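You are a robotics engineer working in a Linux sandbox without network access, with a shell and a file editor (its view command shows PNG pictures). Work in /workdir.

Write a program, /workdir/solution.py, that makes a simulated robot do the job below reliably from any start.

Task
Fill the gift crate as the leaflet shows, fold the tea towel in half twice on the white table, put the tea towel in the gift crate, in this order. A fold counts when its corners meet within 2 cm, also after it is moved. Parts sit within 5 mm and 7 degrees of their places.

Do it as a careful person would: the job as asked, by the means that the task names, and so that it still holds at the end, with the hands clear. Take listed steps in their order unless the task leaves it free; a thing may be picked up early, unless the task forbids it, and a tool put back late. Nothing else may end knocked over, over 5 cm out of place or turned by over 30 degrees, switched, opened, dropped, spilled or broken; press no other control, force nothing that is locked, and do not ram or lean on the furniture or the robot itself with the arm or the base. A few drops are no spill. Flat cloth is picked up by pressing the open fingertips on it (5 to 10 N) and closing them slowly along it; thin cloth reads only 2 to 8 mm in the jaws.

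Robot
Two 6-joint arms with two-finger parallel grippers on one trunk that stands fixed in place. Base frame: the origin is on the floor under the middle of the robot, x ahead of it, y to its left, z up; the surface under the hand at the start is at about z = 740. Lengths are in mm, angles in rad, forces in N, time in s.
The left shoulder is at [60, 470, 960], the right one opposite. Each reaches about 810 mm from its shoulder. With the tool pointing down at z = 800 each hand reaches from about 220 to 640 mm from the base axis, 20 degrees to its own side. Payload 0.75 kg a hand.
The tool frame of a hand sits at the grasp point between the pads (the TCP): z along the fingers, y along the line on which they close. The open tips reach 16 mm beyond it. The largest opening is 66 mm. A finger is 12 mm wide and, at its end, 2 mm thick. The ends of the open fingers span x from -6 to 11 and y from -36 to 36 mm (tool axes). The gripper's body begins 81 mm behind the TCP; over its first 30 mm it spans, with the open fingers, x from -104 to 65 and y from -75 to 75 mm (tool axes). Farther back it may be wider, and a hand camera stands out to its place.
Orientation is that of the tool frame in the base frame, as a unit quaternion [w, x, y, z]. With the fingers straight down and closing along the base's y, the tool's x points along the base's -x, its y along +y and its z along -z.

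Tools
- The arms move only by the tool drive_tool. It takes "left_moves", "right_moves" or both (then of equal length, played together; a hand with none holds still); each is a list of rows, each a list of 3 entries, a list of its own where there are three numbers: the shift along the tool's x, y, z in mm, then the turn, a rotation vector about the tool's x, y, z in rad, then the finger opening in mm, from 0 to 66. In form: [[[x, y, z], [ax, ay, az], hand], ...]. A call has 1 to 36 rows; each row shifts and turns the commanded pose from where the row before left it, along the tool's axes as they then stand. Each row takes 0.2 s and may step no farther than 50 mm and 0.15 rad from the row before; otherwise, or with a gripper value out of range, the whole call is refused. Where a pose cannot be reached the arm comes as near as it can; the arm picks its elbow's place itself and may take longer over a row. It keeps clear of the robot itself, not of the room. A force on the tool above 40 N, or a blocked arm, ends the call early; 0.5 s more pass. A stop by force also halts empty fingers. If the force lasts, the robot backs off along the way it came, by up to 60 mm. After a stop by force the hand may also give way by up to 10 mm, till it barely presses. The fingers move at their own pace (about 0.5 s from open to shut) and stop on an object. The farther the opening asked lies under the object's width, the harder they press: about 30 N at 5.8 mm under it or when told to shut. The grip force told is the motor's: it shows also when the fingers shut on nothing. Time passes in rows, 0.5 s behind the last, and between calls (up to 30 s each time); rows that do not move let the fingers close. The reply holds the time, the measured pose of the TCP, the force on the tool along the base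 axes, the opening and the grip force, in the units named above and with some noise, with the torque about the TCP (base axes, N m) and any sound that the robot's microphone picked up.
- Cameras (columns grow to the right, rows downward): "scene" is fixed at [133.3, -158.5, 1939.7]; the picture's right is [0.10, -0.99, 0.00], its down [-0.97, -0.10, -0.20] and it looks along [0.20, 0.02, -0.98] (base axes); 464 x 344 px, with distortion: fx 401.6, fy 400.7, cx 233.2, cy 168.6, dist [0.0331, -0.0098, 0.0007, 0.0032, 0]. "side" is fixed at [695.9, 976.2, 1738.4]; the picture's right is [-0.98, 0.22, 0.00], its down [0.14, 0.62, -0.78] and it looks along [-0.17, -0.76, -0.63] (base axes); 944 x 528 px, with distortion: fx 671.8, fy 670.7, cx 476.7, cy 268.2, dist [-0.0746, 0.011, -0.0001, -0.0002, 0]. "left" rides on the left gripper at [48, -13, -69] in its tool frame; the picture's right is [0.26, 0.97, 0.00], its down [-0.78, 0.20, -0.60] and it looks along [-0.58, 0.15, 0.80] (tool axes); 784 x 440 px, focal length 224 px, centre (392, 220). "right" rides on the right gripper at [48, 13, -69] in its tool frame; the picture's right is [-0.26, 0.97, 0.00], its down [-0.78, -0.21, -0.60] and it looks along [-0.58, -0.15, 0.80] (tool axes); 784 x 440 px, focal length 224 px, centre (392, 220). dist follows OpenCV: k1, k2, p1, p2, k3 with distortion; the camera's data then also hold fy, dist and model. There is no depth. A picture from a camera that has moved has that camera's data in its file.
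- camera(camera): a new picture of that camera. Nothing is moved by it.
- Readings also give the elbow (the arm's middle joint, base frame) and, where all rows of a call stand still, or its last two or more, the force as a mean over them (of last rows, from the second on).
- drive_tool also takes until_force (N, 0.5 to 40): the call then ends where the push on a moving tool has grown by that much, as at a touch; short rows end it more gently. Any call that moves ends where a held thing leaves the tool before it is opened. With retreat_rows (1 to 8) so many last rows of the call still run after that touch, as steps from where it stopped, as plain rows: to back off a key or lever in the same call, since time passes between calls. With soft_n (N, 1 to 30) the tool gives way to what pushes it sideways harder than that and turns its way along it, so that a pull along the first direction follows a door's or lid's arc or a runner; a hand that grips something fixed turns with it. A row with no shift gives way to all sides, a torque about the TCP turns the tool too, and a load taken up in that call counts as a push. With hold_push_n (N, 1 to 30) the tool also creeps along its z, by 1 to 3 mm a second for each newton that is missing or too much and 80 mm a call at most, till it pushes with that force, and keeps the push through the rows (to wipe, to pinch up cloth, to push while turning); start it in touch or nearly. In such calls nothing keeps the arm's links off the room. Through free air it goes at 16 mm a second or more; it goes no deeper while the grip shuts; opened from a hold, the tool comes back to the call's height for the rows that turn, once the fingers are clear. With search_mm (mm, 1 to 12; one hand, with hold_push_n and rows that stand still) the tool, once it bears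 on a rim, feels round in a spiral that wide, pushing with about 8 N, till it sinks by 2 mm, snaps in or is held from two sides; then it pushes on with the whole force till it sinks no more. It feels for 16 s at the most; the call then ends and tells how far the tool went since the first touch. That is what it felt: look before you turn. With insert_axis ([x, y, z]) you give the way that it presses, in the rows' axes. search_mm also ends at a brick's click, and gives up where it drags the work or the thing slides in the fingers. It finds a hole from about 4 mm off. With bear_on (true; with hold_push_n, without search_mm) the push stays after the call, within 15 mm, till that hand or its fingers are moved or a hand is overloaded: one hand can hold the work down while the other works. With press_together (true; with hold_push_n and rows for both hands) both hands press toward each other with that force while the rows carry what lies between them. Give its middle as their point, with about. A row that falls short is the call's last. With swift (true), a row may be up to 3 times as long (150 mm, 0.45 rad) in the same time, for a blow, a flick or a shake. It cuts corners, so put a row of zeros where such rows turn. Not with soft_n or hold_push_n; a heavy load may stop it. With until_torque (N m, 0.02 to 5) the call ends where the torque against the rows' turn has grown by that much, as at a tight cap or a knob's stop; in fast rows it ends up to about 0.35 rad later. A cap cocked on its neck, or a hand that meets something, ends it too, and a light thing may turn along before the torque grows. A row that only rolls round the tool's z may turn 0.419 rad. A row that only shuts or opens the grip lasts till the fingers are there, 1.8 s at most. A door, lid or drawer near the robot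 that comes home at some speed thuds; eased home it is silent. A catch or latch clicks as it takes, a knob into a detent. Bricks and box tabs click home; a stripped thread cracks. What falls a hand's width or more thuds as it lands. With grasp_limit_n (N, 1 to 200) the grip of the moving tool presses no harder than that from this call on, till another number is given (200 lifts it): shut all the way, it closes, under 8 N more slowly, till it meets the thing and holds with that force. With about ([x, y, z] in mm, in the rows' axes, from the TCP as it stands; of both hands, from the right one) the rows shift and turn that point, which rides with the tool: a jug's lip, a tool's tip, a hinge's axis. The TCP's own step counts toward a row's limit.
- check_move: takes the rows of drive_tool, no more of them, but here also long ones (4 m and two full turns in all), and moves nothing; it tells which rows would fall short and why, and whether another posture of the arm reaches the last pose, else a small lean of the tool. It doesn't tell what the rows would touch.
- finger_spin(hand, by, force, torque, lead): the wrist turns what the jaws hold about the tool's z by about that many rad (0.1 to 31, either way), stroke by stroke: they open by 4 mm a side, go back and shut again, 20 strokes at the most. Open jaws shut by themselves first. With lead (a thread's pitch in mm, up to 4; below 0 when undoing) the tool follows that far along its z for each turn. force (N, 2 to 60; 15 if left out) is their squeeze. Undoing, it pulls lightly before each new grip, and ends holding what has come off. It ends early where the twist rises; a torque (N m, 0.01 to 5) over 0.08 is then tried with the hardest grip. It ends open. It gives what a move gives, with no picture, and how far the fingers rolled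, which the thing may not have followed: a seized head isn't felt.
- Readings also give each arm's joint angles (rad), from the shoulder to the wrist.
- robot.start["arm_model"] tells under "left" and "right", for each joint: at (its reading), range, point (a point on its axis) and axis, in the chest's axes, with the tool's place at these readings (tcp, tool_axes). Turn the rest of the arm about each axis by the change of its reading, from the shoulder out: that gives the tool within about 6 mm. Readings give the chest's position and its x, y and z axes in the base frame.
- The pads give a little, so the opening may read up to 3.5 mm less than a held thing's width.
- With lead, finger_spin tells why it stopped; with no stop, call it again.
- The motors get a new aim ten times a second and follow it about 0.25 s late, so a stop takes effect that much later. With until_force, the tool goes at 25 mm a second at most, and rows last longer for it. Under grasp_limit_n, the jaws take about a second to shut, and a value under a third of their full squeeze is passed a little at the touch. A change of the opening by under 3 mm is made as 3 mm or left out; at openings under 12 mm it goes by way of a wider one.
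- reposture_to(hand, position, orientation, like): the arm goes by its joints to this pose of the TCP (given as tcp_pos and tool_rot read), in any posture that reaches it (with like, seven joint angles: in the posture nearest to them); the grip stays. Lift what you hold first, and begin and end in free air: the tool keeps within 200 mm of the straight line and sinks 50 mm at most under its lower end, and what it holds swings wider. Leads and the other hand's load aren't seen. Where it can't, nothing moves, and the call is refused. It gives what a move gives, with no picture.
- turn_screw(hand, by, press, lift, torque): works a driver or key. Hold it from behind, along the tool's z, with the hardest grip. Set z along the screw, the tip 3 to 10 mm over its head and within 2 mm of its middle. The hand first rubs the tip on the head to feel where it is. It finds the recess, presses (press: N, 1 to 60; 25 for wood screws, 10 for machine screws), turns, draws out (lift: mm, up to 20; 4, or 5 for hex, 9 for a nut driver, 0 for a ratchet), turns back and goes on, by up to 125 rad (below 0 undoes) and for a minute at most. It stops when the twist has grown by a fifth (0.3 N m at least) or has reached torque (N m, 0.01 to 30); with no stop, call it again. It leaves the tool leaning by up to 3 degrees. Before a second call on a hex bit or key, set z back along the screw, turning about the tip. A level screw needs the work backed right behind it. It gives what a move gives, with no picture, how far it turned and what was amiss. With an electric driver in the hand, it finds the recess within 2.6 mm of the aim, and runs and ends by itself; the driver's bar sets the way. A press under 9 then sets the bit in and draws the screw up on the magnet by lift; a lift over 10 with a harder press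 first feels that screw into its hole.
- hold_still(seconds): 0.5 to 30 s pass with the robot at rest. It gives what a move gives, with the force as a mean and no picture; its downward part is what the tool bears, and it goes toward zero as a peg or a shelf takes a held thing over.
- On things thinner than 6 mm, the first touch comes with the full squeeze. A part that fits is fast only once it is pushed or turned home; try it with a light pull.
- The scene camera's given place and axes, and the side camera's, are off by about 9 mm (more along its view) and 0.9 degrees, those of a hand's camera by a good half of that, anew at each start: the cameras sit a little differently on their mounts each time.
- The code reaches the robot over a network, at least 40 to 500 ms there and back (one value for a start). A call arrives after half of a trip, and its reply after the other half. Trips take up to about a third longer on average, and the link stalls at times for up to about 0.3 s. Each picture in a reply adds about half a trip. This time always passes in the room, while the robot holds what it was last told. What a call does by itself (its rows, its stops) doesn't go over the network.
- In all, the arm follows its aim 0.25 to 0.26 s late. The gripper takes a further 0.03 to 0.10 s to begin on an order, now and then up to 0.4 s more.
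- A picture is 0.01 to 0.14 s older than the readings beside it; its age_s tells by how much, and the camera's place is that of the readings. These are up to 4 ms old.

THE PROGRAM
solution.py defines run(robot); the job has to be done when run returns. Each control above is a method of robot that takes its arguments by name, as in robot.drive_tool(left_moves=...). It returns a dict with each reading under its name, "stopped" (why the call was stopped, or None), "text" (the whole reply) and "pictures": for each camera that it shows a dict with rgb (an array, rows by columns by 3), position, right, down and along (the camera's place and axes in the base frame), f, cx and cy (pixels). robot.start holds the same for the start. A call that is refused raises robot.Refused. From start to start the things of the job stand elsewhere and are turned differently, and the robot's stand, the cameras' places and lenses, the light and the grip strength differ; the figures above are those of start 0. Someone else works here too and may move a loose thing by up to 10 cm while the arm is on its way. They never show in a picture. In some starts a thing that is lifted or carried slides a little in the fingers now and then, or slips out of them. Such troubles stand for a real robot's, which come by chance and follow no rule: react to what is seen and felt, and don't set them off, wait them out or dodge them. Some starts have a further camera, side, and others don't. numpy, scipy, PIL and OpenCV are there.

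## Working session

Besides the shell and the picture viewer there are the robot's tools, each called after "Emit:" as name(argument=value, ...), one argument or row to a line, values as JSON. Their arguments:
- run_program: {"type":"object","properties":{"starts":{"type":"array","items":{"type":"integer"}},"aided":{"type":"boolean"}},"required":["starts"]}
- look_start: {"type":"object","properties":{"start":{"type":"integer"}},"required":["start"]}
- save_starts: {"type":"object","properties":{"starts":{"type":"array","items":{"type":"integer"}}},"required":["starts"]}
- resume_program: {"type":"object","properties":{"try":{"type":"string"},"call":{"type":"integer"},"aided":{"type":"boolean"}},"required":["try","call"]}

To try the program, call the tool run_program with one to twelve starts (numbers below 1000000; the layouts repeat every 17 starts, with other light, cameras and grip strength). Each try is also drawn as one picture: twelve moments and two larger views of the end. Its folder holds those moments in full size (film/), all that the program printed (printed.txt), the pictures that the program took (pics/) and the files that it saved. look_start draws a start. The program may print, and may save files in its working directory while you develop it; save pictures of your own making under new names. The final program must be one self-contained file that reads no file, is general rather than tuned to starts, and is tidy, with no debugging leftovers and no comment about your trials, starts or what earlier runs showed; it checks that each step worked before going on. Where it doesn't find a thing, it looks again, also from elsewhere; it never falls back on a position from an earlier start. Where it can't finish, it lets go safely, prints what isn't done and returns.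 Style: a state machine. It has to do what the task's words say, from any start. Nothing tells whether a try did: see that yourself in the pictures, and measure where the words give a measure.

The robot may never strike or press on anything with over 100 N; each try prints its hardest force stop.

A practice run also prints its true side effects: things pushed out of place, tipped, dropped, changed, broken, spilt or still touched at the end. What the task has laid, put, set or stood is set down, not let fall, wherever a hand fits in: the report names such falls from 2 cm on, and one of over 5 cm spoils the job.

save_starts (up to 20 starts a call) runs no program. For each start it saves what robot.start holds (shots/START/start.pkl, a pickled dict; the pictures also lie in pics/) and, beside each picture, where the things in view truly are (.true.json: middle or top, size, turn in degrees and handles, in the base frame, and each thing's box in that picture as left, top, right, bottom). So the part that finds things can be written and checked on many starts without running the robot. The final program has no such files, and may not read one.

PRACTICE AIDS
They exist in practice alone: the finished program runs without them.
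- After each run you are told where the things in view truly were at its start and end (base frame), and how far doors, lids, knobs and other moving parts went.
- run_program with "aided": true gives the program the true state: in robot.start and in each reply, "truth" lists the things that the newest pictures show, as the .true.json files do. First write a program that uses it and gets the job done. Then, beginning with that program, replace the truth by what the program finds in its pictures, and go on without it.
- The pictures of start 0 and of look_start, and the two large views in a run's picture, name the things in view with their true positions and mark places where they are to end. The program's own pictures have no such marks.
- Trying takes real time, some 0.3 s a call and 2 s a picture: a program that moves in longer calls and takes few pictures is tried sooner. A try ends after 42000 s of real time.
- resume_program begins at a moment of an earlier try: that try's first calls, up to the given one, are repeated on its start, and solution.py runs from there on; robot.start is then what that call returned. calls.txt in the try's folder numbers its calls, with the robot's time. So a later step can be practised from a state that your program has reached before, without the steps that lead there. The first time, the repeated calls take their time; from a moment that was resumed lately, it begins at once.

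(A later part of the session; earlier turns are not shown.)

```bash
cd /workdir && cat src/f_plan.py src/d_rig.py
```

```text
# --------------------------------------------------------------------------
# The parts of the crate as the leaflet shows them, and the ways to hold them
# --------------------------------------------------------------------------

ROUND = [level((0, 0, 0), k * math.pi / 12) for k in range(24)]
QUARTERS, TWOFOLD = ROUND[::6], ROUND[::12]


class Grip:
    """A tool pose in a part's frame, with the fingertips `depth` beyond a point of the part."""

    def __init__(self, point, yaw, lean, width, cost=0.0, final=True, depth=6.0):
        R = downward(yaw * DEG, lean * DEG)
        self.tool = pose(point - R @ (TIP - depth * UP), R)
        self.width, self.cost, self.final = width, cost, final
        self.wide, self.ajar = min(OPEN, width + 30), width + 7

    def fits(self, width):
        return max(self.width - 4.5, 1.2) < width < self.width + 3.5


class Part:
    """`home` is its place in the crate, reached from `entry` mm above; `turns` leave it looking the same."""

    def __init__(self, name, model, home, entry, turns, grips):
        self.name, self.model, self.entry, self.turns = name, model, entry, turns
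        self.home = pose(at_height(home, Crate.FLOOR))
        self.grips = [grip for grip in grips if clearance(hand(grip.width + 4), grip.tool, [(model, pose())]) > 0.5]
        self.pose = None  # where it stands, if that is known
        self.last = None  # where it was before it went astray
        self.arm = self.grip = self.in_hand = None
        self.packed = False


def leaflet_parts():
    """The divider first, then the jars, then the spoon and the dipper."""
    leans = (-15, 0, 15, 25, 35, 45)
    divider = [Grip((x, 0, 31), 0, lean, 6, abs(lean - 10) / 30 - x / 6, depth=4) for lean in leans for x in (0, -30)]
    divider += [Grip((x, 0, 28), 0, lean, 6, abs(x) / 30, final=False) for x, lean in
                [*itertools.product((-55, -70, -85), (35, 45, 55)), (-100, 25), (70, -35), (85, -20), (100, 0)]]
    jar = [Grip((0, 0, z), 0, lean, 44, abs(lean - 10) / 30 + z / 20) for lean in leans[1:] + (55,) for z in (42, 50)]
    shaft = [(z, lean) for z in (42, 50) for lean in (45, 55, 65, 90)]
    spoon = [Grip((0, 0, 86), 0, lean, 4, abs(lean - 30) / 20) for lean in leans]
    spoon += [Grip((0, 0, 88), 90, lean, 20, 5 + abs(lean - 25) / 30) for lean in leans]
    spoon += [Grip((0, 0, z), yaw, lean, 7, 1 + abs(yaw - 90) / 60) for z, lean in shaft for yaw in range(0, 180, 15)]
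    dipper = [Grip((0, 0, 86), 0, lean, 19, abs(lean - 30) / 20) for lean in leans]
    dipper += [Grip((0, 0, z), 0, lean, 7, 1.0, final=False) for z, lean in shaft]
    return ([Part("divider", DIVIDER, (0, Crate.SLOT), 34, TWOFOLD, divider)]
            + [Part(colour + " jar", JARS[colour], bay, 42, ROUND, jar) for colour, bay in Crate.BAYS.items()]
            + [Part("spoon", SPOON, Crate.SOCKETS["spoon"], 28, TWOFOLD, spoon),
               Part("dipper", DIPPER, Crate.SOCKETS["dipper"], 28, ROUND, dipper)])


# --------------------------------------------------------------------------
# Choosing grips and ways that keep clear of everything
# --------------------------------------------------------------------------

# The table, the robot's own stand, the wall and its shelf.
ROOM = Solid(box((100, -1100, 600), (900, 600, TABLE)), box((-200, -800, 600), (160, 800, 852)),
             box((815, -1100, 600), (950, 1100, 1500)), box((470, -1100, 1380), (950, 1100, 1500)))
MEETINGS = [vec(400, 0, 880), vec(360, -50, 880), vec(360, 50, 880)]


def backed(T, distance):
    return shifted(T, -distance * T[:3, 2])


def cheapest(options):
    """The option whose first entry, its cost, is least."""
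    return min(options, key=lambda option: option[0], default=(math.inf, None))


def access(arm, part, T, grip, opening, obstacles):
    """The cost of the easiest way to reach a part at T with a grip, and the part's pose turned to suit it."""
    options = []
    for turned in (T @ turn for turn in part.turns):
        tool = turned @ grip.tool
        cost = arm.strain(tool)
        if cost < math.inf:
            cost += (arm.strain(shifted(tool, (part.entry + 20) * UP)) + arm.strain(backed(tool, 50))) / 3
            options.append((cost + grip.cost, turned))
    best = (math.inf, None)
    for cost, turned in sorted(options, key=lambda option: option[0]):
        if cost >= best[0]:
            break
        tool = turned @ grip.tool
        room = min(clearance(hand(width), backed(tool, distance), obstacles, 12)
                   for width, distance in ((opening, 0), (opening, 25), (OPEN, 65)))
        if room > 1:
            best = cheapest([best, (cost + 4 * ramp(room, 12, 1) ** 2, turned)])
    return best


def accesses(arm, part, T, obstacles, placing):
    """(cost, grip, turned pose) for each grip with which the part can be picked at T, or placed there."""
    found = [(*access(arm, part, T, grip, grip.ajar if placing else grip.wide, obstacles), grip)
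             for grip in part.grips if grip.final or not placing]
    return sorted(((cost, grip, turned) for cost, turned, grip in found if cost < math.inf), key=lambda o: o[0])


def meeting(part, giver, held, taker, grip):
    """The cost of passing the part from the grip `held` to `grip`, its pose for that, and the taker's turn."""
    best = (math.inf, None, None)
    places = [(giver.strain(T @ held.tool) + giver.strain(backed(T @ held.tool, 50)) / 3, T)
              for T in (pose(point) @ turn for point in MEETINGS for turn in ROUND)]
    places = [place for place in places if place[0] < 3]
    for turn in part.turns[::2 if part.turns is ROUND else 1]:
        tool = turn @ grip.tool
        room = min(clearance(hand(grip.wide), backed(tool, coming), [(hand(held.wide), backed(held.tool, leaving))])
                   for coming, leaving in ((50, 0), (0, 0), (0, 25), (0, 50)))
        if room > 12:
            crowding = 3 * ramp(room, 30, 12) ** 2
            best = cheapest([best] + [(crowding + cost + taker.strain(T @ tool) + taker.strain(backed(T @ tool, 60)) / 3,
                                       T, turn) for cost, T in places if crowding + cost < best[0]])
    return best


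def handover(part, giver, picks, taker, placings):
    """The cheapest (cost, pick, placing, meeting pose, turn) that joins a pick with a placing."""
    best = (math.inf, None)
    pairs = sorted(itertools.product(picks, placings), key=lambda pair: pair[0][0] + pair[1][0])
    for pick, placing in pairs:
        if pick[0] + placing[0] + 1.5 >= best[0]:
            break
        if norm(apply(pick[1].tool, TIP) - apply(placing[1].tool, TIP)) > 25:
            cost, T, turn = meeting(part, giver, pick[1], taker, placing[1])
            best = cheapest([best, (cost + pick[0] + placing[0], pick, placing, T, turn)])
    return best


def route(arm, T, opening, load, obstacles):
    """A path to T, lifted as far as is needed to pass the obstacles. `load` is the part in the hand."""
    shape = hand(round(max(arm.width, opening)))

    def room(tool):
        carried = [(shape, tool)] + ([] if load is None else [(load.model, tool @ load.in_hand)])
        return np.array([min(clearance(*body, [obstacle], 22) for body in carried) for obstacle in obstacles])

    def raised(tool, z):
        inward = unit(at_height(arm.shoulder - tool[:3, 3], 0))
        lifted = [shifted(tool, (z - tool[2, 3]) * (UP + slope * inward)) for slope in (0, 0.4, 1)]
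        return next((above for above in lifted if z > tool[2, 3] and arm.strain(above) < math.inf), tool)
    start = arm.goal
    enough, options = np.minimum(room(start), room(T)) - 2, []
    for lift in (0, 25, 50, 85, 130, 200):
        z = min(start[2, 3], T[2, 3]) + lift
        stops = [start, raised(start, z), raised(T, z), T]
        least = np.min([room(tool) for A, B in zip(stops, stops[1:]) for tool in arm.between(A, B, 30)], 0)
        lack = (np.maximum(enough - least, 0) * (1 + 9 * ramp(least, 12, 0))).sum()
        options.append((lack + lift / 12, stops))
        if lack < 2:
            break
    dbg('  route', arm.side, [round(o[0]) for o in options]) if len(options) > 1 else 0  # DEV
    stops, path = cheapest(options)[1], Path(arm).open(opening)
    for A, B in zip(stops, stops[1:]):
        if A is not B:
            path.swing(B, 100 if load is None else 60)
    return path


def side_look(arm, tool, obstacles):
    """A pose from which the hand's camera sees what lies between the fingertips at `tool` from one side."""
    def cost(T):
        return arm.strain(T) + 20 * ramp(clearance(hand(OPEN), T, obstacles), 25, 5)
    poses = [backed(tool @ pose(TIP, rot(angle * EX)) @ pose(-TIP), 95) for angle in (-0.55, 0.55)]
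    least, T = cheapest((cost(T), T) for T in poses)
    return T if least < 12 else None


def gaze(arm, point, distance, yaw=0.0, lean=0.25):
    """A pose from which the hand's camera sees a point past the fingers; yaw counts from the arm's own way."""
    options, way = [], heading(point - arm.shoulder)
    for more_lean, less_yaw in itertools.product((0, 0.15, -0.15, 0.3, 0.45, 0.6, 0.75), (1, 0.5, 0)):
        R = downward(way + yaw * less_yaw, lean + more_lean)
        T = pose(point - R @ (vec(48, 0, -69) + distance * unit((-0.2, 0, 1))), R)
        options.append((arm.strain(T) + 3 * abs(more_lean) + 2 * (1 - less_yaw) + 9 * ramp(T[2, 3], 880, 840), T))
    cost, T = cheapest(options)
    return T if cost < 9 or distance > 700 else gaze(arm, point, distance + 60, yaw, lean)


# --------------------------------------------------------------------------
# Calibration while working: every sighting of a standing thing ties the cameras together
# --------------------------------------------------------------------------

SCENE_SPREAD = np.r_[6, 6, 10, vec(0.6, 0.6, 0.6) * DEG]
SIGHTING_NOISE = np.r_[0.6, 0.6, 0.6, vec(0.15, 0.15, 0.15) * DEG]


class Unknown:
    def __init__(self, size):
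        self.error = np.zeros(size)


class Landmark(Unknown):
    """A thing that stands level and still."""

    def __init__(self, place, yaw):
        super().__init__(3)
        self.first, self.turn = level(place, yaw), pose()

    def placed(self, error):
        return nudged(self.first, vec(error[0], error[1], 0, 0, 0, error[2]))

    @property
    def pose(self):
        return self.placed(self.error) @ self.turn


class Survey:
    """Least squares over the `error` of all that is registered."""

    def __init__(self):
        self.slots, self.spread, self.facts = {}, np.zeros(0), []

    def register(self, owner, spread):
        self.slots[owner] = np.arange(len(spread)) + len(self.spread)
        self.spread = np.r_[self.spread, spread]
        return owner

    def landmark(self, T, z=TABLE):
        return self.register(Landmark(at_height(T[:3, 3], z), heading(T[:3, 0])), (60, 60, 0.3))

    def add(self, owners, residual):
        """Add a fact: residual(*errors of the owners) should be zero, with unit variance."""
        self.facts.append({"owners": owners, "residual": residual, "at": None})
        for _ in range(3):
            self.solve()

    def linearise(self, fact, index, x):
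        cuts = np.cumsum([len(owner.error) for owner in fact["owners"]])[:-1]
        values = [fact["residual"](*np.split(y * self.spread[index], cuts))
                  for y in np.vstack([x, x + 1e-3 * np.eye(len(x))])]
        fact.update(at=x, value=values[0], slope=(np.array(values[1:]) - values[0]).T / 1e-3)

    def solve(self):
        x = np.concatenate([owner.error for owner in self.slots]) / self.spread
        normal, pull = np.eye(len(x)), -x
        for fact in self.facts:
            index = np.concatenate([self.slots[owner] for owner in fact["owners"]])
            fresh = fact["at"] is None
            if fresh or abs(x[index] - fact["at"]).max() > 0.4:
                self.linearise(fact, index, x[index])
            miss = fact["value"] + fact["slope"] @ (x[index] - fact["at"])
            weight = 0.1 if fresh else 1 / (1 + miss @ miss / 25)
            normal[np.ix_(index, index)] += weight * fact["slope"].T @ fact["slope"]
            pull[index] -= weight * fact["slope"].T @ miss
        x = (x + np.linalg.solve(normal, pull)) * self.spread
        for owner, index in self.slots.items():
            owner.error = x[index]


def whitener(info, vague, noise):
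    """The matrix that scales a miss to unit variance; the rows of `noise` are further errors of a fit."""
    covariance = np.linalg.inv(info + np.diag(vague ** -2.0)) + noise.T @ noise
    return np.linalg.inv(np.linalg.cholesky(covariance))


# --------------------------------------------------------------------------
# The robot: moving and looking in true coordinates
# --------------------------------------------------------------------------

class Trouble(Exception):
    """A step did not work."""


class Rig:
    def __init__(self, robot):
        self.robot = robot
        self.survey = Survey()
        self.left, self.right = self.arms = [Arm(side, robot.start) for side in ("left", "right")]
        self.scene = self.survey.register(Unknown(6), SCENE_SPREAD)
        for arm in self.arms:
            self.survey.register(arm, ARM_SPREAD)
            self.anchor(arm)
            self.seat_camera(self.view(arm, robot.start["pictures"][arm.side]), 1.0)

    def anchor(self, arm):
        """The fingertips lie within some millimetres of where they are read."""
        q, tip = arm.joints, arm.reading[:3, 3]
        self.survey.add([arm], lambda error: (apply(arm.deviation(q, error), tip) - tip) / 5)

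    def seat_camera(self, view, scale=0.3):
        """Learn from the fingers in a picture how the hand's camera sits."""
        arm = view.arm
        seat = arm.camera
        outline = np.concatenate([pieces(a, b, 5) for a, b in FINGER_EDGES])
        one, other = fingers([outline], arm.width)
        edges = np.concatenate([one, other[:, ::-1]])
        fit = EdgeFit(View(view.picture, seat), lambda x: apply(seat @ inv(nudged(seat, x)), edges),
                      LIGHTER, ARM_SPREAD[11:] * scale, contrast=0.1)
        if fit.share > 0.5:
            found = nudged(seat, fit.x)
            scaled = whitener(3 * fit.info, 10 * ARM_SPREAD[11:], np.diag(0.03 * ARM_SPREAD[11:]))
            self.survey.add([arm], lambda error: scaled @ gap(found, nudged(arm.seat, error[11:])))

    def view(self, arm, picture, alone=False):
        view = View(picture)
        told = view.T
        view.arm, view.picture = arm, picture
        if arm is None:
            view.owner, view.placed = self.scene, lambda error: nudged(told, error)
        else:
            q, reading = arm.joints, told @ inv(arm.seat)
            view.owner = arm
            view.placed = lambda error: arm.deviation(q, error) @ reading @ nudged(arm.seat, error[11:])
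            arm.reading = reading
        view.T = view.placed(view.owner.error)
        for other in [arm] if alone else self.arms:
            view.hidden |= view.cover(other.parts()[:4 if other is arm else None], 1 if arm is None else 2)
        return view

    def look(self, arm=None, alone=False):
        """A new picture from an arm's camera, or from the scene camera; `alone` if the other arm hides nothing."""
        name = "scene" if arm is None else arm.side
        return self.view(arm, self.robot.camera(camera=name)["pictures"][name], alone)

    def sighted(self, view, mark, fit):
        """Tell the survey that a rigid fit in this view shows the landmark."""
        blur = np.r_[(fit.pose[:3, 3] - view.eye) * 0.8 / fit.size, 0, 0, 0]
        scaled = whitener(fit.info, np.r_[50, 50, 50, 0.3, 0.3, 0.3], np.vstack([np.diag(SIGHTING_NOISE), blur]))
        quarters = round(heading((inv(mark.first) @ fit.pose)[:3, 0]) / (math.pi / 2))
        before, after = inv(fit.pivot) @ view.T, level((0, 0, 0), quarters * math.pi / 2) @ inv(fit.pose) @ fit.pivot

        def residual(camera_error, mark_error):
            return scaled @ gap(np.eye(4), before @ inv(view.placed(camera_error)) @ mark.placed(mark_error) @ after)
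        self.survey.add([view.owner, mark], residual)
        corrected = view.placed(view.owner.error)
        fit.pose, view.T = corrected @ inv(view.T) @ fit.pose, corrected

    def run(self, *paths, **options):
        """Play paths together. Returns None, or why they were stopped; the paths then keep the rows that are left."""
        paths = [path for path in paths if path.rows]
        total = max((len(path.rows) for path in paths), default=0)
        for first in range(0, total, 36):
            moves, swift = {}, False
            for path in paths:
                arm, rows = path.arm, []
                for i in range(first, min(first + 36, total)):
                    before = arm.command
                    arm.command, arm.opening, arm.aim, arm.trim, arm.play = path.rows[min(i, len(path.rows) - 1)]
                    step = inv(before) @ arm.command
                    shift, turn = step[:3, 3], rotvec(step[:3, :3])
                    swift |= norm(shift) > 49.9 or norm(turn) > 0.149
                    rows.append([np.round(shift, 4).tolist(), np.round(turn, 6).tolist(), arm.opening])
                moves[arm.side + "_moves"] = rows
            reply = self.robot.drive_tool(**moves, **options, **({"swift": True} if swift else {}))
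            for arm in self.arms:
                arm.read(reply)
            if reply["stopped"]:
                dbg('STOP', reply["stopped"])  # DEV
                row = re.search(r"row (\d+)", reply["stopped"])
                for path in paths:
                    path.arm.rest()
                    path.rows = path.rows[first + (int(row[1]) - 1 if row else 36):] or path.rows[-1:]
                return reply["stopped"]
        return None

    def align(self, arm):
        """Send the arm to where it is by an absolute pose, so that its commanded pose is known."""
        x, y, z, w = Rotation.from_matrix(arm.reading[:3, :3]).as_quat()
        like = np.insert(arm.joints * arm.signs, 2, 0)
        reply = self.robot.reposture_to(hand=arm.side, position=arm.reading[:3, 3].tolist(),
                                        orientation=[w, x, y, z], like=like.tolist())
        arm.rest()
        arm.read(reply)

    def settle(self, *arms, within=1.5, tries=2):
        """Make up for sag and friction until the arms stand at their goals."""
        for _ in range(tries):
            dbg('   off', *[g6(gap(arm.goal, arm.pose)) for arm in arms])  # DEV
            astray = [arm for arm in arms if norm(gap(arm.pose, arm.goal) * (1, 1, 0.5, 50, 50, 100)) > within]
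            if not astray:
                return
            self.move(*(Path(arm).correct().wait(1) for arm in astray))

    def move(self, *paths, **options):
        stopped = self.run(*paths, **options)
        if stopped:
            raise Trouble(stopped)
```

```bash
cd /workdir && cat src/c_arm.py src/e_models.py
```

```text
# --------------------------------------------------------------------------
# The arms: kinematics, shape, and the error between reading and true pose
# --------------------------------------------------------------------------

OPEN = 66.0
TIP = vec(3, 0, 16)  # middle of the fingertips in the tool frame
FLANGE = np.array([[0.0, 0, 1], [0, 1, 0], [-1, 0, 0]])

# One finger in the tool frame, y counted from its pad: straight edges and convex parts.
FINGER_EDGES = [((-2.1, 0.33, 14.7), (-23.6, 6.3, -44.7)), ((7.0, 0.1, 17.95), (-0.2, 0.0, 17.7)),
                ((14.9, 14.75, -12.0), (8.9, 2.35, 17.2)), ((8.0, 2.2, -21.9), (11.3, 4.2, -39.6)),
                ((11.5, 5.9, -50.95), (2.0, 6.2, -50.75))]
FINGER_PARTS = [
    [(8, 0, 18), (-1, 0, 18), (9, 2, 17), (-1, 2, 17), (15, 15, -12), (-12, 15, -12),
     (19, 4, -37), (20, 24, -37), (-26, 7, -50), (-26, 25, -50)],
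    [(x, y, z) for x, z in ((20, -36), (28, -44), (30, -50), (19, -80), (-26, -50), (-26, -80)) for y in (5, 27)]]
# The rest of the hand: rail, housing, camera and wrist.
PALM_PARTS = [box((-32, -75, -111), (24, 75, -81)),
              [(x, y, z) for x, z in ((-104, -97), (-114, -119), (-68, -138), (-32, -134), (-32, -108))
               for y in (-25, 25)],
              box((24, -22, -92), (65, 22, -68)), box((-38, -38, -220), (38, 38, -111))]

# Joint zeros, place and tilt of the arm's foot, and the camera's seat: how far each may be off.
ARM_SPREAD = np.r_[vec(0.8, 0.7, 0.7, 2.5, 1.8, 2.5) * DEG, 7, 7, 7, vec(0.15, 0.15) * DEG,
                   3.5, 3.5, 3.5, vec(0.35, 0.35, 0.35) * DEG]
# How far each joint trails its command, and what a stretched arm adds to that.
FRICTION = vec(2.2, 3.5, 5.8, 3.0, 3.0, 1.8) / 1000
STRETCH_FRICTION = vec(0, 8.5, 0, 0, 0, 0) / 1000
STRETCH_SAG = vec(0, 11, 6, 0, 0, 0) / 1000


class Arm:
    def __init__(self, side, start):
        model = start["arm_model"][side]
        self.side = side
        self.outward = 1 if side == "left" else -1
        self.signs = vec(-self.outward, 1, 1, -self.outward, 1, -self.outward)
        points = np.array(model["point"])
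        self.shoulder = points[1] + start["chest position"]
        self.upper, self.fore = norm(points[3] - points[1]), norm(points[5] - points[3])
        self.length = norm(model["tcp"] - points[5])
        self.limits = np.delete(np.array(model["range"]), 2, 0)
        at = np.delete(model["at"], 2) * self.signs
        elbow = points[3] - points[1]
        self.crook = math.atan2(elbow @ toward(at[0]), elbow[2]) - at[1]
        self.error = np.zeros(len(ARM_SPREAD))
        self.read(start)
        self.seat = inv(self.reading) @ camera_pose(start["pictures"][side])
        self.opening = min(self.width, OPEN)
        self.rest()

    def rest(self):
        """Take it that the arm is told to stay where it is."""
        self.command, self.aim = self.reading, self.solve(self.reading)
        self.trim, self.play = np.zeros(6), np.zeros(6)

    def read(self, reply):
        w, x, y, z = reply[self.side + "_tool_rot"]
        self.reading = pose(reply[self.side + "_tcp_pos"], Rotation.from_quat([x, y, z, w]).as_matrix())
        self.joints = np.delete(reply[self.side + "_joint angles"], 2) * self.signs
        self.force = np.array(reply[self.side + "_force"])
        self.width = reply[self.side + "_width"]

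    def links(self, q):
        """Elbow, wrist and tool pose for joint angles."""
        R = rot(q[0] * UP)
        elbow = self.shoulder + R @ rot((q[1] + self.crook) * EY)[:, 2] * self.upper
        R = R @ rot((q[1] + q[2] - math.pi / 2) * EY)
        wrist = elbow + R[:, 0] * self.fore
        R = R @ rot(q[3] * EX) @ rot(q[4] * EY)
        return elbow, wrist, pose(wrist + R[:, 0] * self.length, R @ rot(q[5] * EX) @ FLANGE)

    def solve(self, T):
        """Joint angles for a tool pose as it is read, or for the nearest one in reach."""
        w = T[:3, 3] - T[:3, 2] * self.length - self.shoulder
        d, rise = min(max(norm(w), 100), self.upper + self.fore - 1), math.asin(w[2] / norm(w))
        lift = rise + math.acos((self.upper ** 2 + d * d - self.fore ** 2) / (2 * self.upper * d))
        pitch = math.acos((self.fore ** 2 + d * d - self.upper ** 2) / (2 * self.fore * d)) - rise
        M = (rot(heading(w) * UP) @ rot(pitch * EY)).T @ T[:3, :3] @ FLANGE.T
        return vec(heading(w), math.pi / 2 - lift - self.crook, pitch + lift + self.crook,
                   math.atan2(M[1, 0], -M[2, 0]), math.acos(min(1, M[0, 0])), math.atan2(M[0, 1], M[0, 2]))

    def foot(self, error):
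        return pose(self.shoulder) @ twist(np.r_[error[6:11], 0]) @ pose(-self.shoulder)

    def deviation(self, q, error):
        """The motion that takes the pose read at these joint angles to the true one."""
        return self.foot(error) @ self.links(q + error[:6])[2] @ inv(self.links(q)[2])

    def joints_for(self, T):
        """The joint readings with which the tool is truly at T."""
        return self.solve(inv(self.foot(self.error)) @ T) - self.error[:6]

    def pose_at(self, q):
        return self.foot(self.error) @ self.links(q + self.error[:6])[2]

    def strain(self, T):
        """How awkward it is to hold the tool at T; infinite where it is out of easy reach."""
        spare = self.upper + self.fore - norm(T[:3, 3] - T[:3, 2] * self.length - self.shoulder - self.error[6:9])
        if not 8 < spare < 470:
            return math.inf
        q = self.joints_for(T)
        if q[4] < 0.22 or (q < self.limits[:, 0] + 0.04).any() or (q > self.limits[:, 1] - 0.04).any():
            return math.inf
        return 3 * ramp(spare, 90, 8) ** 2 + 2 * ramp(q[4], 0.7, 0.22) ** 2 + (q[3] / 2) ** 2 + (q[5] / 3) ** 4

    def between(self, A, B, step, eased=False):
        """Poses after A up to B, about `step` mm apart, with the joints turning evenly and no hump on the way."""
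        q0, q1 = self.joints_for(A), self.joints_for(B)

        def at(s):
            T = self.pose_at(q0 + (q1 - q0) * s)
            return shifted(T, (A[2, 3] + (B[2, 3] - A[2, 3]) * s - T[2, 3]) * UP)
        track = [at(s) for s in np.linspace(0, 1, 7)]
        effort = 6 * max(max(norm(g[:3]), 300 * norm(g[3:])) for g in map(gap, track, track[1:]))
        pace = np.ones(math.ceil(effort / step + 0.01))
        pace = np.r_[0.4, pace, 0.4] if eased else pace
        return [at(s) for s in pace.cumsum() / pace.sum()]

    @property
    def pose(self):
        return self.deviation(self.joints, self.error) @ self.reading

    @property
    def goal(self):
        """The true pose that the arm was last sent to."""
        return self.pose_at(self.aim)

    @property
    def camera(self):
        return nudged(self.seat, self.error[11:])

    def parts(self):
        """Convex parts of the whole arm as it stands."""
        elbow, wrist, _ = self.links(self.joints)
        cube, T = box((-36,) * 3, (36,) * 3), self.pose
        return ([apply(T, part) for part in fingers(FINGER_PARTS, self.width) + PALM_PARTS]
                + [np.vstack([elbow + cube, end + cube]) for end in (wrist, self.shoulder)])


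def fingers(shapes, width):
    """Shapes of one finger, placed for both fingers at an opening."""
    return [(np.array(shape) + EY * width / 2) * (1, side, 1) for side in (-1, 1) for shape in shapes]


@functools.lru_cache(None)
def hand(opening):
    return Solid(*fingers(FINGER_PARTS, opening), *PALM_PARTS)


class Path:
    """Rows for one arm, given as true poses. Each joint is led by as much as its friction holds it back."""

    def __init__(self, arm):
        self.arm, self.rows = arm, []
        self.end, self.opening = arm.goal, arm.opening
        self.trim, self.play, self.wanted = arm.trim, arm.play, arm.aim + arm.trim

    def add(self, T):
        arm = self.arm
        aim = arm.joints_for(T)
        self.play = np.clip(self.play + (aim + self.trim - self.wanted) / 0.0008, -1, 1)
        self.end, self.wanted = T, aim + self.trim
        stretch = norm((T[:3, 3] - 100 * T[:3, 2] - arm.shoulder)[:2]) / 500
        lead = self.play * (FRICTION + stretch * STRETCH_FRICTION) - stretch * STRETCH_SAG
        self.rows.append((arm.links(self.wanted + lead)[2], self.opening, aim, self.trim, self.play))
        return self

    def correct(self, gain=1.0, height=True):
        """Make up for what the arm stands off its goal; with height false, only sideways."""
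        arm = self.arm
        goal = arm.goal if height else pose(at_height(arm.goal[:3, 3], arm.pose[2, 3]), arm.goal[:3, :3])
        self.trim = np.clip(self.trim + gain * (arm.joints_for(goal) - arm.joints_for(arm.pose)), -0.05, 0.05)
        return self

    def open(self, opening):
        """Set the opening for the rows that follow."""
        self.opening = float(np.clip(opening, 0, OPEN))
        return self

    def wait(self, rows):
        for _ in range(rows):
            self.add(self.end)
        return self

    def line(self, T, step=40.0, rows=None):
        """Straight to T, at most `step` mm a row."""
        first, way = self.end, gap(self.end, T)
        rows = rows or math.ceil(max(norm(way[:3]) / step, norm(way[3:]) / min(0.13, step / 150), 1))
        for i in range(rows):
            self.add(nudged(first, way * (i + 1) / rows))
        return self

    def by(self, d, step=40.0):
        return self.line(shifted(self.end, d), step)

    def swing(self, T, step=100.0):
        """To T with all joints turning evenly."""
        track, trim = self.arm.between(self.end, T, step, eased=True), self.trim
        for i, place in enumerate(track, 1):
            self.trim = trim * (1 - i / len(track))
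            self.add(place)
        return self


# --------------------------------------------------------------------------
# The rigid things of the job: their shapes, and finding them in a picture
# --------------------------------------------------------------------------

DRIFT = np.r_[0.7, 0.7, 0.7, vec(0.2, 0.2, 0.2) * DEG]  # how far two views of a still thing may disagree


class Belief:
    """A pose, with the spread of its error in the frame `pivot`."""

    def __init__(self, T, shift, turn, pivot=None):
        self.pose, self.pivot = T, pose(T[:3, 3]) if pivot is None else pivot
        self.root = np.diag(np.r_[np.ones(3) * shift, np.ones(3) * turn])


class Model(Solid):
    """A thing that is known by its outline. Its frame lies in the middle of its foot.

    `tones` tells for each part how it stands out from what is behind it (None: not at all).
    """

    def __init__(self, colour, parts, tones, members=None):
        super().__init__(*parts)
        self.colour, self.tones, self.members = colour, tones, members or [self]
        self.shown = [i for i, tone in enumerate(tones) if tone is not None]

    def outline(self, view, T):
        """Edges that should show with the thing at T, and their tones."""
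        edges, tones = [], []
        length = max(3.5, 7 * norm(T[:3, 3] - view.eye) / view.focal[0])
        for i in self.shown:
            rim = np.concatenate([pieces(a, b, length) for a, b in self.silhouette(i, apply(inv(T), view.eye))])
            rest = view.cover([apply(T, self.parts[j]) for j in self.shown if j != i])
            edges.append(rim[sample(rest, view.project(apply(T, rim.mean(1)))) == 0])
            tones += [self.tones[i]] * len(edges[-1])
        return np.concatenate(edges), np.reshape(tones, (-1, 3))

    def fit(self, view, guess, shift, turn, pivot=None):
        return self.refit(view, Belief(guess, shift, turn, pivot))

    def refit(self, view, belief):
        """Fit the pose in all six ways. The result can serve as the belief for a further view."""
        edges, tones = self.outline(view, belief.pose)
        pivot, root = belief.pivot, belief.root
        inside = inv(pivot) @ belief.pose
        fit = EdgeFit(view, lambda u: apply(pivot @ twist(root @ u) @ inside, edges), tones, np.ones(6))
        fit.root = np.linalg.cholesky(root @ np.linalg.inv(np.eye(6) + fit.info / 6) @ root.T + np.diag(DRIFT ** 2))
        fit.x, fit.info = root @ fit.x, np.linalg.inv(root).T @ fit.info @ np.linalg.inv(root)
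        fit.pose, fit.pivot, fit.size = pivot @ twist(fit.x) @ inside, pivot, (self.high - self.low).max()
        fit.merit = fit.score * min(1, 0.3 + self.filled(view, fit.pose)) if fit.share else 0.0
        return fit

    def filled(self, view, T):
        """How much of the thing's place in the picture has its colour."""
        if self.colour is None:
            return 1.0
        inside = view.cover([apply(T, self.parts[i]) for i in self.shown]) > view.hidden
        return float(view.likeness(self.colour, inside).sum() / (inside.sum() + 3))


def sweep(view, image, probes, low, high, yaws, count, cell=4.0):
    """Level poses in an area at which the image is higher at each probe's first point than at its second."""
    border = math.ceil(np.hypot(probes[..., 0], probes[..., 1]).max() / cell) + 1
    layers = {z: view.read(image, floor_plan(vec(*low) - border * cell, vec(*high) + border * cell, cell, TABLE + z))
              for z in np.unique(probes[..., 2])}

    def around(point):
        i, j = np.round(point[:2] / cell).astype(int)
        return layers[point[2]][border + i:i - border, border + j:j - border]
    scores = np.array([sum(np.fmax(np.minimum(around(a) - around(b), 1), 0)
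                           for a, b in np.dstack([apply(level((0, 0, 0), yaw), probes)[..., :2], probes[..., 2]]))
                       for yaw in yaws])
    peaks = np.argwhere((scores == ndimage.maximum_filter(scores, 9)) & (scores > 0.2 * len(probes)))
    found = []
    for k, i, j in peaks[np.argsort(-scores[tuple(peaks.T)])][:300]:
        T = level((low[0] + i * cell, low[1] + j * cell, TABLE), yaws[k])
        if len(found) < count and all(norm(gap(T, other) * (1, 1, 1, 60, 60, 60)) > 20 for other in found):
            found.append(T)
    return found


def rectangle(lo, hi, z):
    """The four sides of a level rectangle, anticlockwise."""
    c = [(lo[0], lo[1], z), (hi[0], lo[1], z), (hi[0], hi[1], z), (lo[0], hi[1], z)]
    return list(zip(c, c[1:] + c[:1]))


class Crate(Model):
    """The crate's y axis points toward the bays of the jars."""

    OUTER, INNER, RIM, FLOOR, SLOT, SOCKET_TOP = 133.0, 125.0, 40.0, 6.0, 68.0, 34.0
    SOCKETS = {"spoon": (-108, 86.5), "dipper": (-108, 115.5)}
    BAYS = {"red": (-67.75, 99), "purple": (-13.25, 99), "yellow": (41.25, 99), "green": (96.2, 99)}

    def __init__(self):
        o, i = self.OUTER, self.INNER
        self.edges, self.edge_tones = np.zeros((0, 2, 3)), np.zeros((0, 3))
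        self.lines(rectangle((-o, -o), (o, o), self.RIM), 22, ANY)
        self.lines(rectangle((-o, -o), (o, o), 1), 44, ANY)
        self.lines(rectangle((-i, -i), (i, i), self.RIM), 21, DARKER)
        self.walls = len(self.edges)
        self.boxes = [((-o, -o, 0), (o, -i, self.RIM)), ((-o, i, 0), (o, o, self.RIM)),
                      ((-o, -o, 0), (-i, o, self.RIM)), ((i, -o, 0), (o, o, self.RIM))]
        for x in -95 + 54.5 * np.arange(4):
            self.boxes.append(((x - 1.6, 75, 0), (x + 1.6, i, 28)))
            self.lines(rectangle(*self.boxes[-1], 28)[1::2], 17, LIGHTER)
        for x, y in itertools.product((-i, i - 7), (self.SLOT - 8.5, self.SLOT + 3.5)):
            self.boxes.append(((x, y, 0), (x + 7, y + 5, 38)))
            self.lines(rectangle(*self.boxes[-1], 38), 10, LIGHTER)
        for place in self.SOCKETS.values():
            self.lines(arc(at_height(place, self.SOCKET_TOP), 9, 10), 9, LIGHTER)
            self.lines(arc(at_height(place, self.SOCKET_TOP - 1), 4.1, 6), 9, DARKER)
        super().__init__("wood", [box(*corners) for corners in self.boxes], [ANY] * 4)

    def lines(self, lines, length, tone):
        edges = np.concatenate([pieces(a, b, length) for a, b in lines])
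        self.edges = np.concatenate([self.edges, edges])
        self.edge_tones = np.vstack([self.edge_tones, np.tile(tone, (len(edges), 1))])

    def outline(self, view, T):
        seen = ~behind_boxes(apply(inv(T), view.eye), self.edges.mean(1), self.boxes)
        return self.edges[seen], self.edge_tones[seen]


BROWNER = 0.6 * DARKER + 0.6 * WARMER
LID_TONES = {"red": vec(0.9, -0.9, -0.2), "purple": vec(-0.2, -0.9, 0.9),
             "yellow": vec(0.3, 0.7, -1.0), "green": vec(-1.2, 1.2, -0.2)}
SHAFT = cylinder(3.5, 0, 75, 12)

CRATE = Crate()
JARS = {colour: Model(colour, [cylinder(21.5, 44, 57, 32), cylinder(22.5, 0, 44)], [tone, None])
        for colour, tone in LID_TONES.items()}
DIVIDER = Model("wood", [box((-124, -3, 0), (124, 3, 42))], [BROWNER])
BLOCK = Model("wood", [box((-45, -22, 0), (45, 22, 18))], [BROWNER])
SPOON = Model(None, [SHAFT, ellipsoid((10.2, 2, 16.2), 88)], [DARKER, ANY])
DIPPER = Model("wood", [SHAFT, cylinder(9.5, 75, 97)], [ANY] * 2)
HOLDER = Model("wood", [box((-45, -18, 0), (45, 18, 12))] + [cylinder(9, 12, 40) + x * EX for x in (-28, 28)],
               [WARMER] * 3)


def printed(*corners):
    """A patch on the leaflet, its corners given to the right of its middle and up from its foot."""
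    return [up * unit((0.51, 0, 1)) + vec(depth, -right, 0) for right, up in corners for depth in (0, 0.5)]


# The leaflet with its stand, and the lower row of its pictures, which no shelf hides.
LEAFLET = Model("wood", [[(x, y, z) for x, z in ((-2, 0), (134, 268), (195, 0)) for y in (-212, 212)],
                         printed((83, 14), (185, 14), (185, 118), (83, 118)),
                         printed((-62, 28), (38, 12), (62, 95), (-38, 108)),
                         printed((-183, 22), (-103, 8), (-88, 70), (-163, 82))], [None] + [BROWNER] * 3)


def joined(*members):
    """One model of several, each given with its pose."""
    return Model("wood", [apply(T, part) for model, T in members for part in model.parts],
                 [tone for model, _ in members for tone in model.tones], [model for model, _ in members])


def best_fit(view, model, guesses, shift, turn, least=0.5):
    """The best of the fits from some guesses, or None if none shows enough of the thing."""
    best = None
    for guess in guesses:
        fit = model.fit(view, guess, shift, turn)
        worth = fit.merit * min(1, 2 * fit.used.mean())
        if worth > least:
            best, least = fit, worth
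    return best


def brownness(view):
    return (view.shades @ vec(2.2, -0.5, -3.2)) * (1 - view.likeness("red"))


def find_crate(view, low, high):
    side = [[(t, 129, Crate.RIM), (t, 119, Crate.RIM)] for t in np.linspace(-110, 110, 9)]
    probes = np.concatenate([apply(level((0, 0, 0), k * math.pi / 2), side) for k in range(4)]).round()
    guesses = sweep(view, 7 * view.shades.mean(-1), probes, low, high, np.arange(0, 90, 2) * DEG, 6, 3.0)
    return best_fit(view, CRATE, guesses, 6, 0.03, 0.36)


def find_jar(jar, view, low, high):
    probes = np.array([[r * toward(a) + 54 * UP for r in (inner, 33)]
                       for a in np.arange(12) * math.pi / 6 for inner in (7, 16)])
    guesses = sweep(view, view.likeness(jar.colour), probes, low, high, [0], 6)
    return best_fit(view, jar, guesses, (5, 5, 3), 0.02)


def find_divider(view, low, high):
    probes = np.array([[(x, 0, 32), (x, y, 32)] for x in (-115, -95, -75, -55, 55, 75, 95, 115) for y in (-26, 26)]
                      + [[(x, y, 18), (x, 3 * y, 18)] for x in (-30, 0, 30) for y in (-14, 14)], float)
    guesses = sweep(view, brownness(view), probes, low, high, np.arange(-90, 90, 3) * DEG, 8)
    return best_fit(view, DIVIDER_IN_BLOCK, guesses, (8, 8, 5), (0.03, 0.03, 0.05))


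def find_leaflet(view, low, high):
    pairs = [((inner, up), (outer, up)) for inner, outer in ((172, 198), (96, 70), (25, 66), (-40, -74), (-160, -196))
             for up in (35, 55)] + [((right, 32), (right, 2)) for right in (-125, 10, 105, 165)]
    probes = np.array([printed(*pair)[::2] for pair in pairs]).round()
    guesses = sweep(view, brownness(view), probes, (520, low[1]), high, np.arange(-21, 22, 3) * DEG, 5)
    return best_fit(view, LEAFLET, guesses, (6, 6, 3), (0.01, 0.02, 0.03), 0.25)


def find_holder(view, low, high):
    probes = np.array([[(x, y, 10), (x, 4 * y, 10)] for x in (-36, 0, 36) for y in (-8, 8)]
                      + [[(x, 0, 10), (1.6 * x, 0, 10)] for x in (-38, 38)]
                      + [[(x, 0, z), (x + d, 0, z)] for x in (-28, 28) for z in (60, 98) for d in (-20, 20)], float)
    guesses = sweep(view, brownness(view), probes, low, high, np.arange(-90, 90, 12) * DEG, 8)
    guesses = [T @ level((0, 0, 0), yaw) for T in guesses for yaw in (0, math.pi)]
    return best_fit(view, FULL_HOLDER, guesses, (6, 6, 4), (0.03, 0.03, 0.12))


IN_BLOCK, IN_HOLDER = pose(6 * UP), {"spoon": pose((-28, 0, 12)), "dipper": pose((28, 0, 12))}
DIVIDER_IN_BLOCK = joined((BLOCK, pose()), (DIVIDER, IN_BLOCK))
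FULL_HOLDER = joined((HOLDER, pose()), (SPOON, IN_HOLDER["spoon"]), (DIPPER, IN_HOLDER["dipper"]))
```

```bash
cd /workdir && cat tmp/fake.py exp/logger.py show.py d.sh ed.py; grep -n "^def \|^class \|^    def " src/a_geom.py src/b_view.py
```

```text
"dry run of the whole job against a kinematic stand-in (no pictures): tests planning and code paths"
exec(open('exp/v2.py').read()); exec(open('exp/dev.py').read())
import time,traceback,sys
LAY=pickle.load(open('tmp/lay.pkl','rb'));LF=pickle.load(open('tmp/leaf.pkl','rb'))
LF[1]=dict(centre=(779,146,873),yaw=-90);LF[10]=dict(centre=(737,65,873),yaw=-87)
V='-v' in sys.argv
def dbg(*a):
    if V or a[0] in ('TROUBLE','site','set aside','block to','unreachable','HIT'): print('  ',*a)
def checkpoint(j): dbg('==',j.state.name)
class F: pass
class RB:
    Refused=ValueError
    truth={}
    def camera(s,camera): pass
def go(s):
    global LOG,own
    LOG=r=RB();r.start,th=load(0);job=Job(r);b=job.bench;l=LAY[s];th=load(s)[1];r.truth={'tea towel':0};r.rows=0
    def run(*paths,**o):
        n=max(len(p.rows) for p in paths);r.rows+=n+4;worst=99
        for i in range(n):
            for p in paths:
                if not p.rows: continue
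                a=p.arm;old=a.command;a.command,a.opening,a.aim,a.trim,a.play=p.rows[min(i,len(p.rows)-1)];a.joints=a.aim;a.reading=a.links(a.aim)[2]
                g=gap(old,a.command);assert norm(g[:3])<150 and norm(g[3:])<.45,g
                a.width=max(a.opening,r.w.get(a,2))
                c=clearance(hand(round(a.width)),a.pose,b.things(job.packer.part or b.block)+[(hand(round(b.other(a).width)),b.other(a).pose),(ROOM,pose(-12*UP))],5)
                worst=min(worst,c)
                if c<0 and V: print('     hit',a.side,i,n,round(c),a.pose[:3,3].round(),[k for k,o in enumerate(b.things(job.packer.part or b.block)+[(hand(round(b.other(a).width)),b.other(a).pose)]) if clearance(hand(round(a.width)),a.pose,[o],5)<0])
        if worst<0: dbg('HIT',job.state.name,round(worst),job.packer.part and job.packer.part.name)
    r.w={};b.run=run
    def look(arm=None,alone=False):
        v=F();v.arm=arm;v.hidden=0;v.cover=lambda *a:0;return v
    b.look=look;b.check_load=b.look_at_crate=lambda *a:None
    ci=job.packer.close_in
    def close_in(arm,part,grip,*a): r.w[arm]=grip.width;return ci(arm,part,grip,*a)
    job.packer.close_in=close_in;job.packer.sight=lambda arm,part,belief:belief
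    def cp(): job.packer.part.packed=True;r.w={};return State.NEXT_PART
    job.packer.check_part=cp
    b.marks[CRATE]=b.survey.landmark(l['C']);b.block.pose=l['B'];t=LF[s];b.fixtures={HOLDER:l['H'],LEAFLET:level(at_height(t['centre'],740),(t['yaw']+90)*DEG)@pose((-96,0,0))}
    t=th['white table_top']['top'];b.edges=(t[0]-310,t[1]+445);c=np.array(th['tea towel']['corners']);c[:,2]=740;b.heap=Solid(np.vstack([c,(c+c.mean(0))/2+55*UP]))
    for p in b.parts: p.pose=l['B']@IN_BLOCK if p.name=='divider' else l['H']@IN_HOLDER[p.name] if p.name in IN_HOLDER else l[p.name]
    f=job.folder;f.patch=lambda v:np.vstack([c,c*.9+.1*c.mean(0)]) if job.state.name!="STOW" else np.array([k.tip-d*EX for k in f.corners for d in (0,150)])
    def own(): return np.zeros((0,3))
    f.corner_in=lambda v,e:(e,True);hl=f.hanging_length
    def hl2(*a):
        try: hl(*a)
        except AttributeError: return 445 if f.swaps else 400
    f.hanging_length=hl2
    job.state=State.NEXT_PART
    if '-t' in sys.argv:
        for p in b.parts: p.packed=True
    b.park();t0=time.time()
    try: job.run()
    except Exception: print(traceback.format_exc(limit=-1))
    print(s,job.state.name,'sim',r.rows//5,'cpu',round(time.time()-t0),flush=True)
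for s in [int(a) for a in sys.argv[1:] if a[0]!='-'] or range(17): go(s)

import pickle as _pk, time as _time
np.set_printoptions(precision=2, suppress=True, linewidth=200)
class _Log:
    def __init__(s, robot):
        s._r = robot; s.start = robot.start; s.Refused = robot.Refused; s.n = 0
        s.f = open('log.pkl', 'wb'); s.t0 = _time.time(); s.truth = {}; s.now = 0
        import os; os.makedirs('im', exist_ok=True)
        s._put('start', {}, robot.start)
    def _put(s, name, kw, r):
        d = dict(r); d['pictures'] = {}
        s.now = r.get('time_s', s.now)
        for t in r.get('truth') or []: s.truth[t['name'] + ('_top' if 'top' in t else '')] = t
        for c, p in (r.get('pictures') or {}).items():
            fn = 'im/%03d_%s.png' % (s.n, c); cv2.imwrite(fn, np.ascontiguousarray(p['rgb'][..., ::-1]))
            d['pictures'][c] = dict(p, rgb=fn)
        _pk.dump((s.n, name, kw, d, _time.time() - s.t0), s.f); s.f.flush()
    def __getattr__(s, name):
        def call(**kw):
            r = getattr(s._r, name)(**kw); s.n += 1; s._put(name, kw, r); return r
        return call
_run = run
def run(robot):
    global LOG
    LOG = _Log(robot); print('began', _time.strftime('%H:%M:%S'))
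    try: _run(LOG)
    finally: print('ended', _time.strftime('%H:%M:%S'), 'real', round(_time.time() - LOG.t0), 'cpu', round(_time.process_time()), 'sim', LOG.now)
_dbg = None
def dbg(*a):
    global _dbg
    if _dbg is None: _dbg = open('dbg.txt', 'w')
    print('[%d %.0fs]' % (LOG.n, LOG.now), *[round(float(x), 2) if isinstance(x, (float, np.floating)) else x for x in a], file=_dbg, flush=True)
_views = []
_look = Rig.look
def _look2(self, arm=None, alone=False):
    v = _look(self, arm, alone); v.n = LOG.n
    _views.append((LOG.n, v.placed, v.owner, v.T.copy(), np.packbits(v.hidden > 0), None if arm is None else arm.pose)); return v
Rig.look = _look2
_run2 = run
def run(robot):
    try: _run2(robot)
    finally: _pk.dump({n: (pl(o.error), T, h, P) for n, pl, o, T, h, P in _views}, open('views.pkl', 'wb'))
"show.py run ncols scale pat1 pat2 ... : grid of logged pictures"
import sys;from lib0 import *
run,nc,k=sys.argv[1],int(sys.argv[2]),float(sys.argv[3]);ims=[]
for p in sys.argv[4:]:
    if '_start' in p: run=p;continue
    fs=sorted(glob.glob(f'runs/{run}/im/*.png'))
    a,_,c=p.partition(':');lo,_,hi=a.partition('-');hi=hi or lo
    for f in fs:
        n=f.split('/')[-1]
        if int(lo)<=int(n.split('_')[0])<=int(hi) and c in n:
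            im=rd(f);im=np.clip(im*min(2,200/np.percentile(im,90)),0,255).astype(np.uint8);im=up(im,k*440/im.shape[0]);cv2.putText(im,n[:-4],(3,15),0,.5,(255,255,0),1);ims.append(im)
save('tmp/a.png',grid(ims,nc))
#!/bin/bash
# d.sh RUN [grep -v pattern] : compact debug log
grep -v '^    \|^  File\|Traceback' /workdir/runs/$1/dbg.txt | sed 's/  */ /g; s/\[ /[/g; s/ \]/]/g; s/-0\. /0 /g; s/\. / /g; s/\.\]/]/g' | sed 's/np.float64//g; s/array//g; s/\.,//g' | grep -v "${2:-XXXX}"
def sub(f,a,b):
    f='/workdir/src/'+f+'.py' if '.' not in f else f
    s=open(f).read(); assert a in s,(f,a); open(f,'w').write(s.replace(a,b))
def cut(f,a,b,new):
    "replace from a up to (not including) b; b=None: to the end"
    f='/workdir/src/'+f+'.py' if '.' not in f else f
    s=open(f).read(); i=s.index(a); j=s.index(b,i+1) if b else len(s); open(f,'w').write(s[:i]+new+s[j:])
src/a_geom.py:28:def vec(*v):
src/a_geom.py:32:def norm(v):
src/a_geom.py:36:def unit(v):
src/a_geom.py:41:def wrap(angle, period=2 * math.pi):
src/a_geom.py:45:def ramp(x, zero, one):
src/a_geom.py:49:def heading(v):
src/a_geom.py:53:def toward(angle):
src/a_geom.py:57:def at_height(p, z):
src/a_geom.py:61:def rot(v):
src/a_geom.py:65:def rotvec(R):
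src/a_geom.py:69:def pose(p=(0, 0, 0), R=np.eye(3)):
src/a_geom.py:75:def level(p, yaw=0.0):
src/a_geom.py:79:def twist(x):
src/a_geom.py:83:def inv(T):
src/a_geom.py:87:def apply(T, points):
src/a_geom.py:91:def shifted(T, d):
src/a_geom.py:95:def nudged(T, x):
src/a_geom.py:100:def gap(A, B):
src/a_geom.py:105:def downward(yaw, lean=0.0, lean_to=None):
src/a_geom.py:111:def tool_yaw(T):
src/a_geom.py:117:def box(lo, hi):
src/a_geom.py:121:def cylinder(radius, low, high, sides=16):
src/a_geom.py:126:def ellipsoid(radii, height):
src/a_geom.py:131:def pieces(a, b, length):
src/a_geom.py:138:class Solid:
src/a_geom.py:141:    def __init__(self, *parts):
src/a_geom.py:155:    def silhouette(self, index, eye):
src/a_geom.py:162:    def distance(self, points, far):
src/a_geom.py:170:def clearance(solid, T, others, far=30.0):
src/b_view.py:13:def camera_pose(picture):
src/b_view.py:18:def sample(image, pixels, outside=0):
src/b_view.py:27:class View:
src/b_view.py:30:    def __init__(self, picture, T=None):
src/b_view.py:39:    def eye(self):
src/b_view.py:42:    def project(self, points):
src/b_view.py:54:    def rays(self, pixels):
src/b_view.py:60:    def on_plane(self, pixels, point, normal=UP):
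src/b_view.py:64:    def on_level(self, pixels, z):
src/b_view.py:67:    def shows(self, points):
src/b_view.py:70:    def cover(self, parts, margin=0):
src/b_view.py:86:    def shades(self):
src/b_view.py:96:    def likeness(self, colour, where=...):
src/b_view.py:103:    def read(self, image, points):
src/b_view.py:108:def floor_plan(low, high, cell, z):
src/b_view.py:114:def behind_boxes(eye, points, boxes):
src/b_view.py:124:def arc(centre, radius, count, first=0.0, last=2 * math.pi):
src/b_view.py:139:class EdgeFit:
src/b_view.py:147:    def __init__(self, view, edges, tones, spread, contrast=0.03):
src/b_view.py:164:    def measure(self, scale):
src/b_view.py:193:    def search(self, scale):
src/b_view.py:214:    def refine(self):
```

```bash
cd /workdir && python3 tmp/fake.py -t -v 1 2>&1 | grep -v 'off\|route' | tail -30; python3 tmp/fake.py -t -v 5 2>&1 | grep -v 'off\|route' | tail -12
```

```text
   == NEXT_PART
   == MAKE_ROOM
   site [310. 100. 740.] 40.024992192379 51.0
   == LIFT_TOWEL
   end [322. 133. 740.]
     pinch ('left', array([346., 144., 742.]), -90, 7)
     pinched (2, array([-3.,  3., -8.]), np.float64(-0.5))
     lifted [2]
     drew [2] [431. 182. 960.] |
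   == TAKE_DIAGONAL
     drew [2] [ 494.  -22. 1224.] |
     drew [2] [ 355.  210. 1055.] |
     pinch ('right', array([412., 115., 744.]), 76, 41)
     pinched (2, array([-2., -3., -8.]), np.float64(0.7))
     lifted [2]
     drew [2, 2] [385. 210. 790.] [ 453.   47. 1000.] |
   == TAKE_DIAGONAL
     drew [2] [ 494.   22. 1224.] |
     drew [2] [ 355. -210. 1100.] |
   TROUBLE TAKE_DIAGONAL the hands cannot get there
1 GIVE_UP sim 54 cpu 2
   == TAKE_DIAGONAL
     drew [44] [ 464.    8. 1224.] |
     drew [44] [ 325.  240. 1055.] |
     pinch ('right', array([382., 145., 744.]), 76, 41)
     pinched (2, array([-2., -4., -8.]), np.float64(0.7))
     lifted [2]
     drew [44, 2] [355. 240. 790.] [ 423.   77. 1000.] |
   == TAKE_DIAGONAL
     drew [2] [ 464.   52. 1224.] |
     drew [2] [ 325. -180. 1100.] |
   TROUBLE TAKE_DIAGONAL the hands cannot get there
5 GIVE_UP sim 70 cpu 2
```

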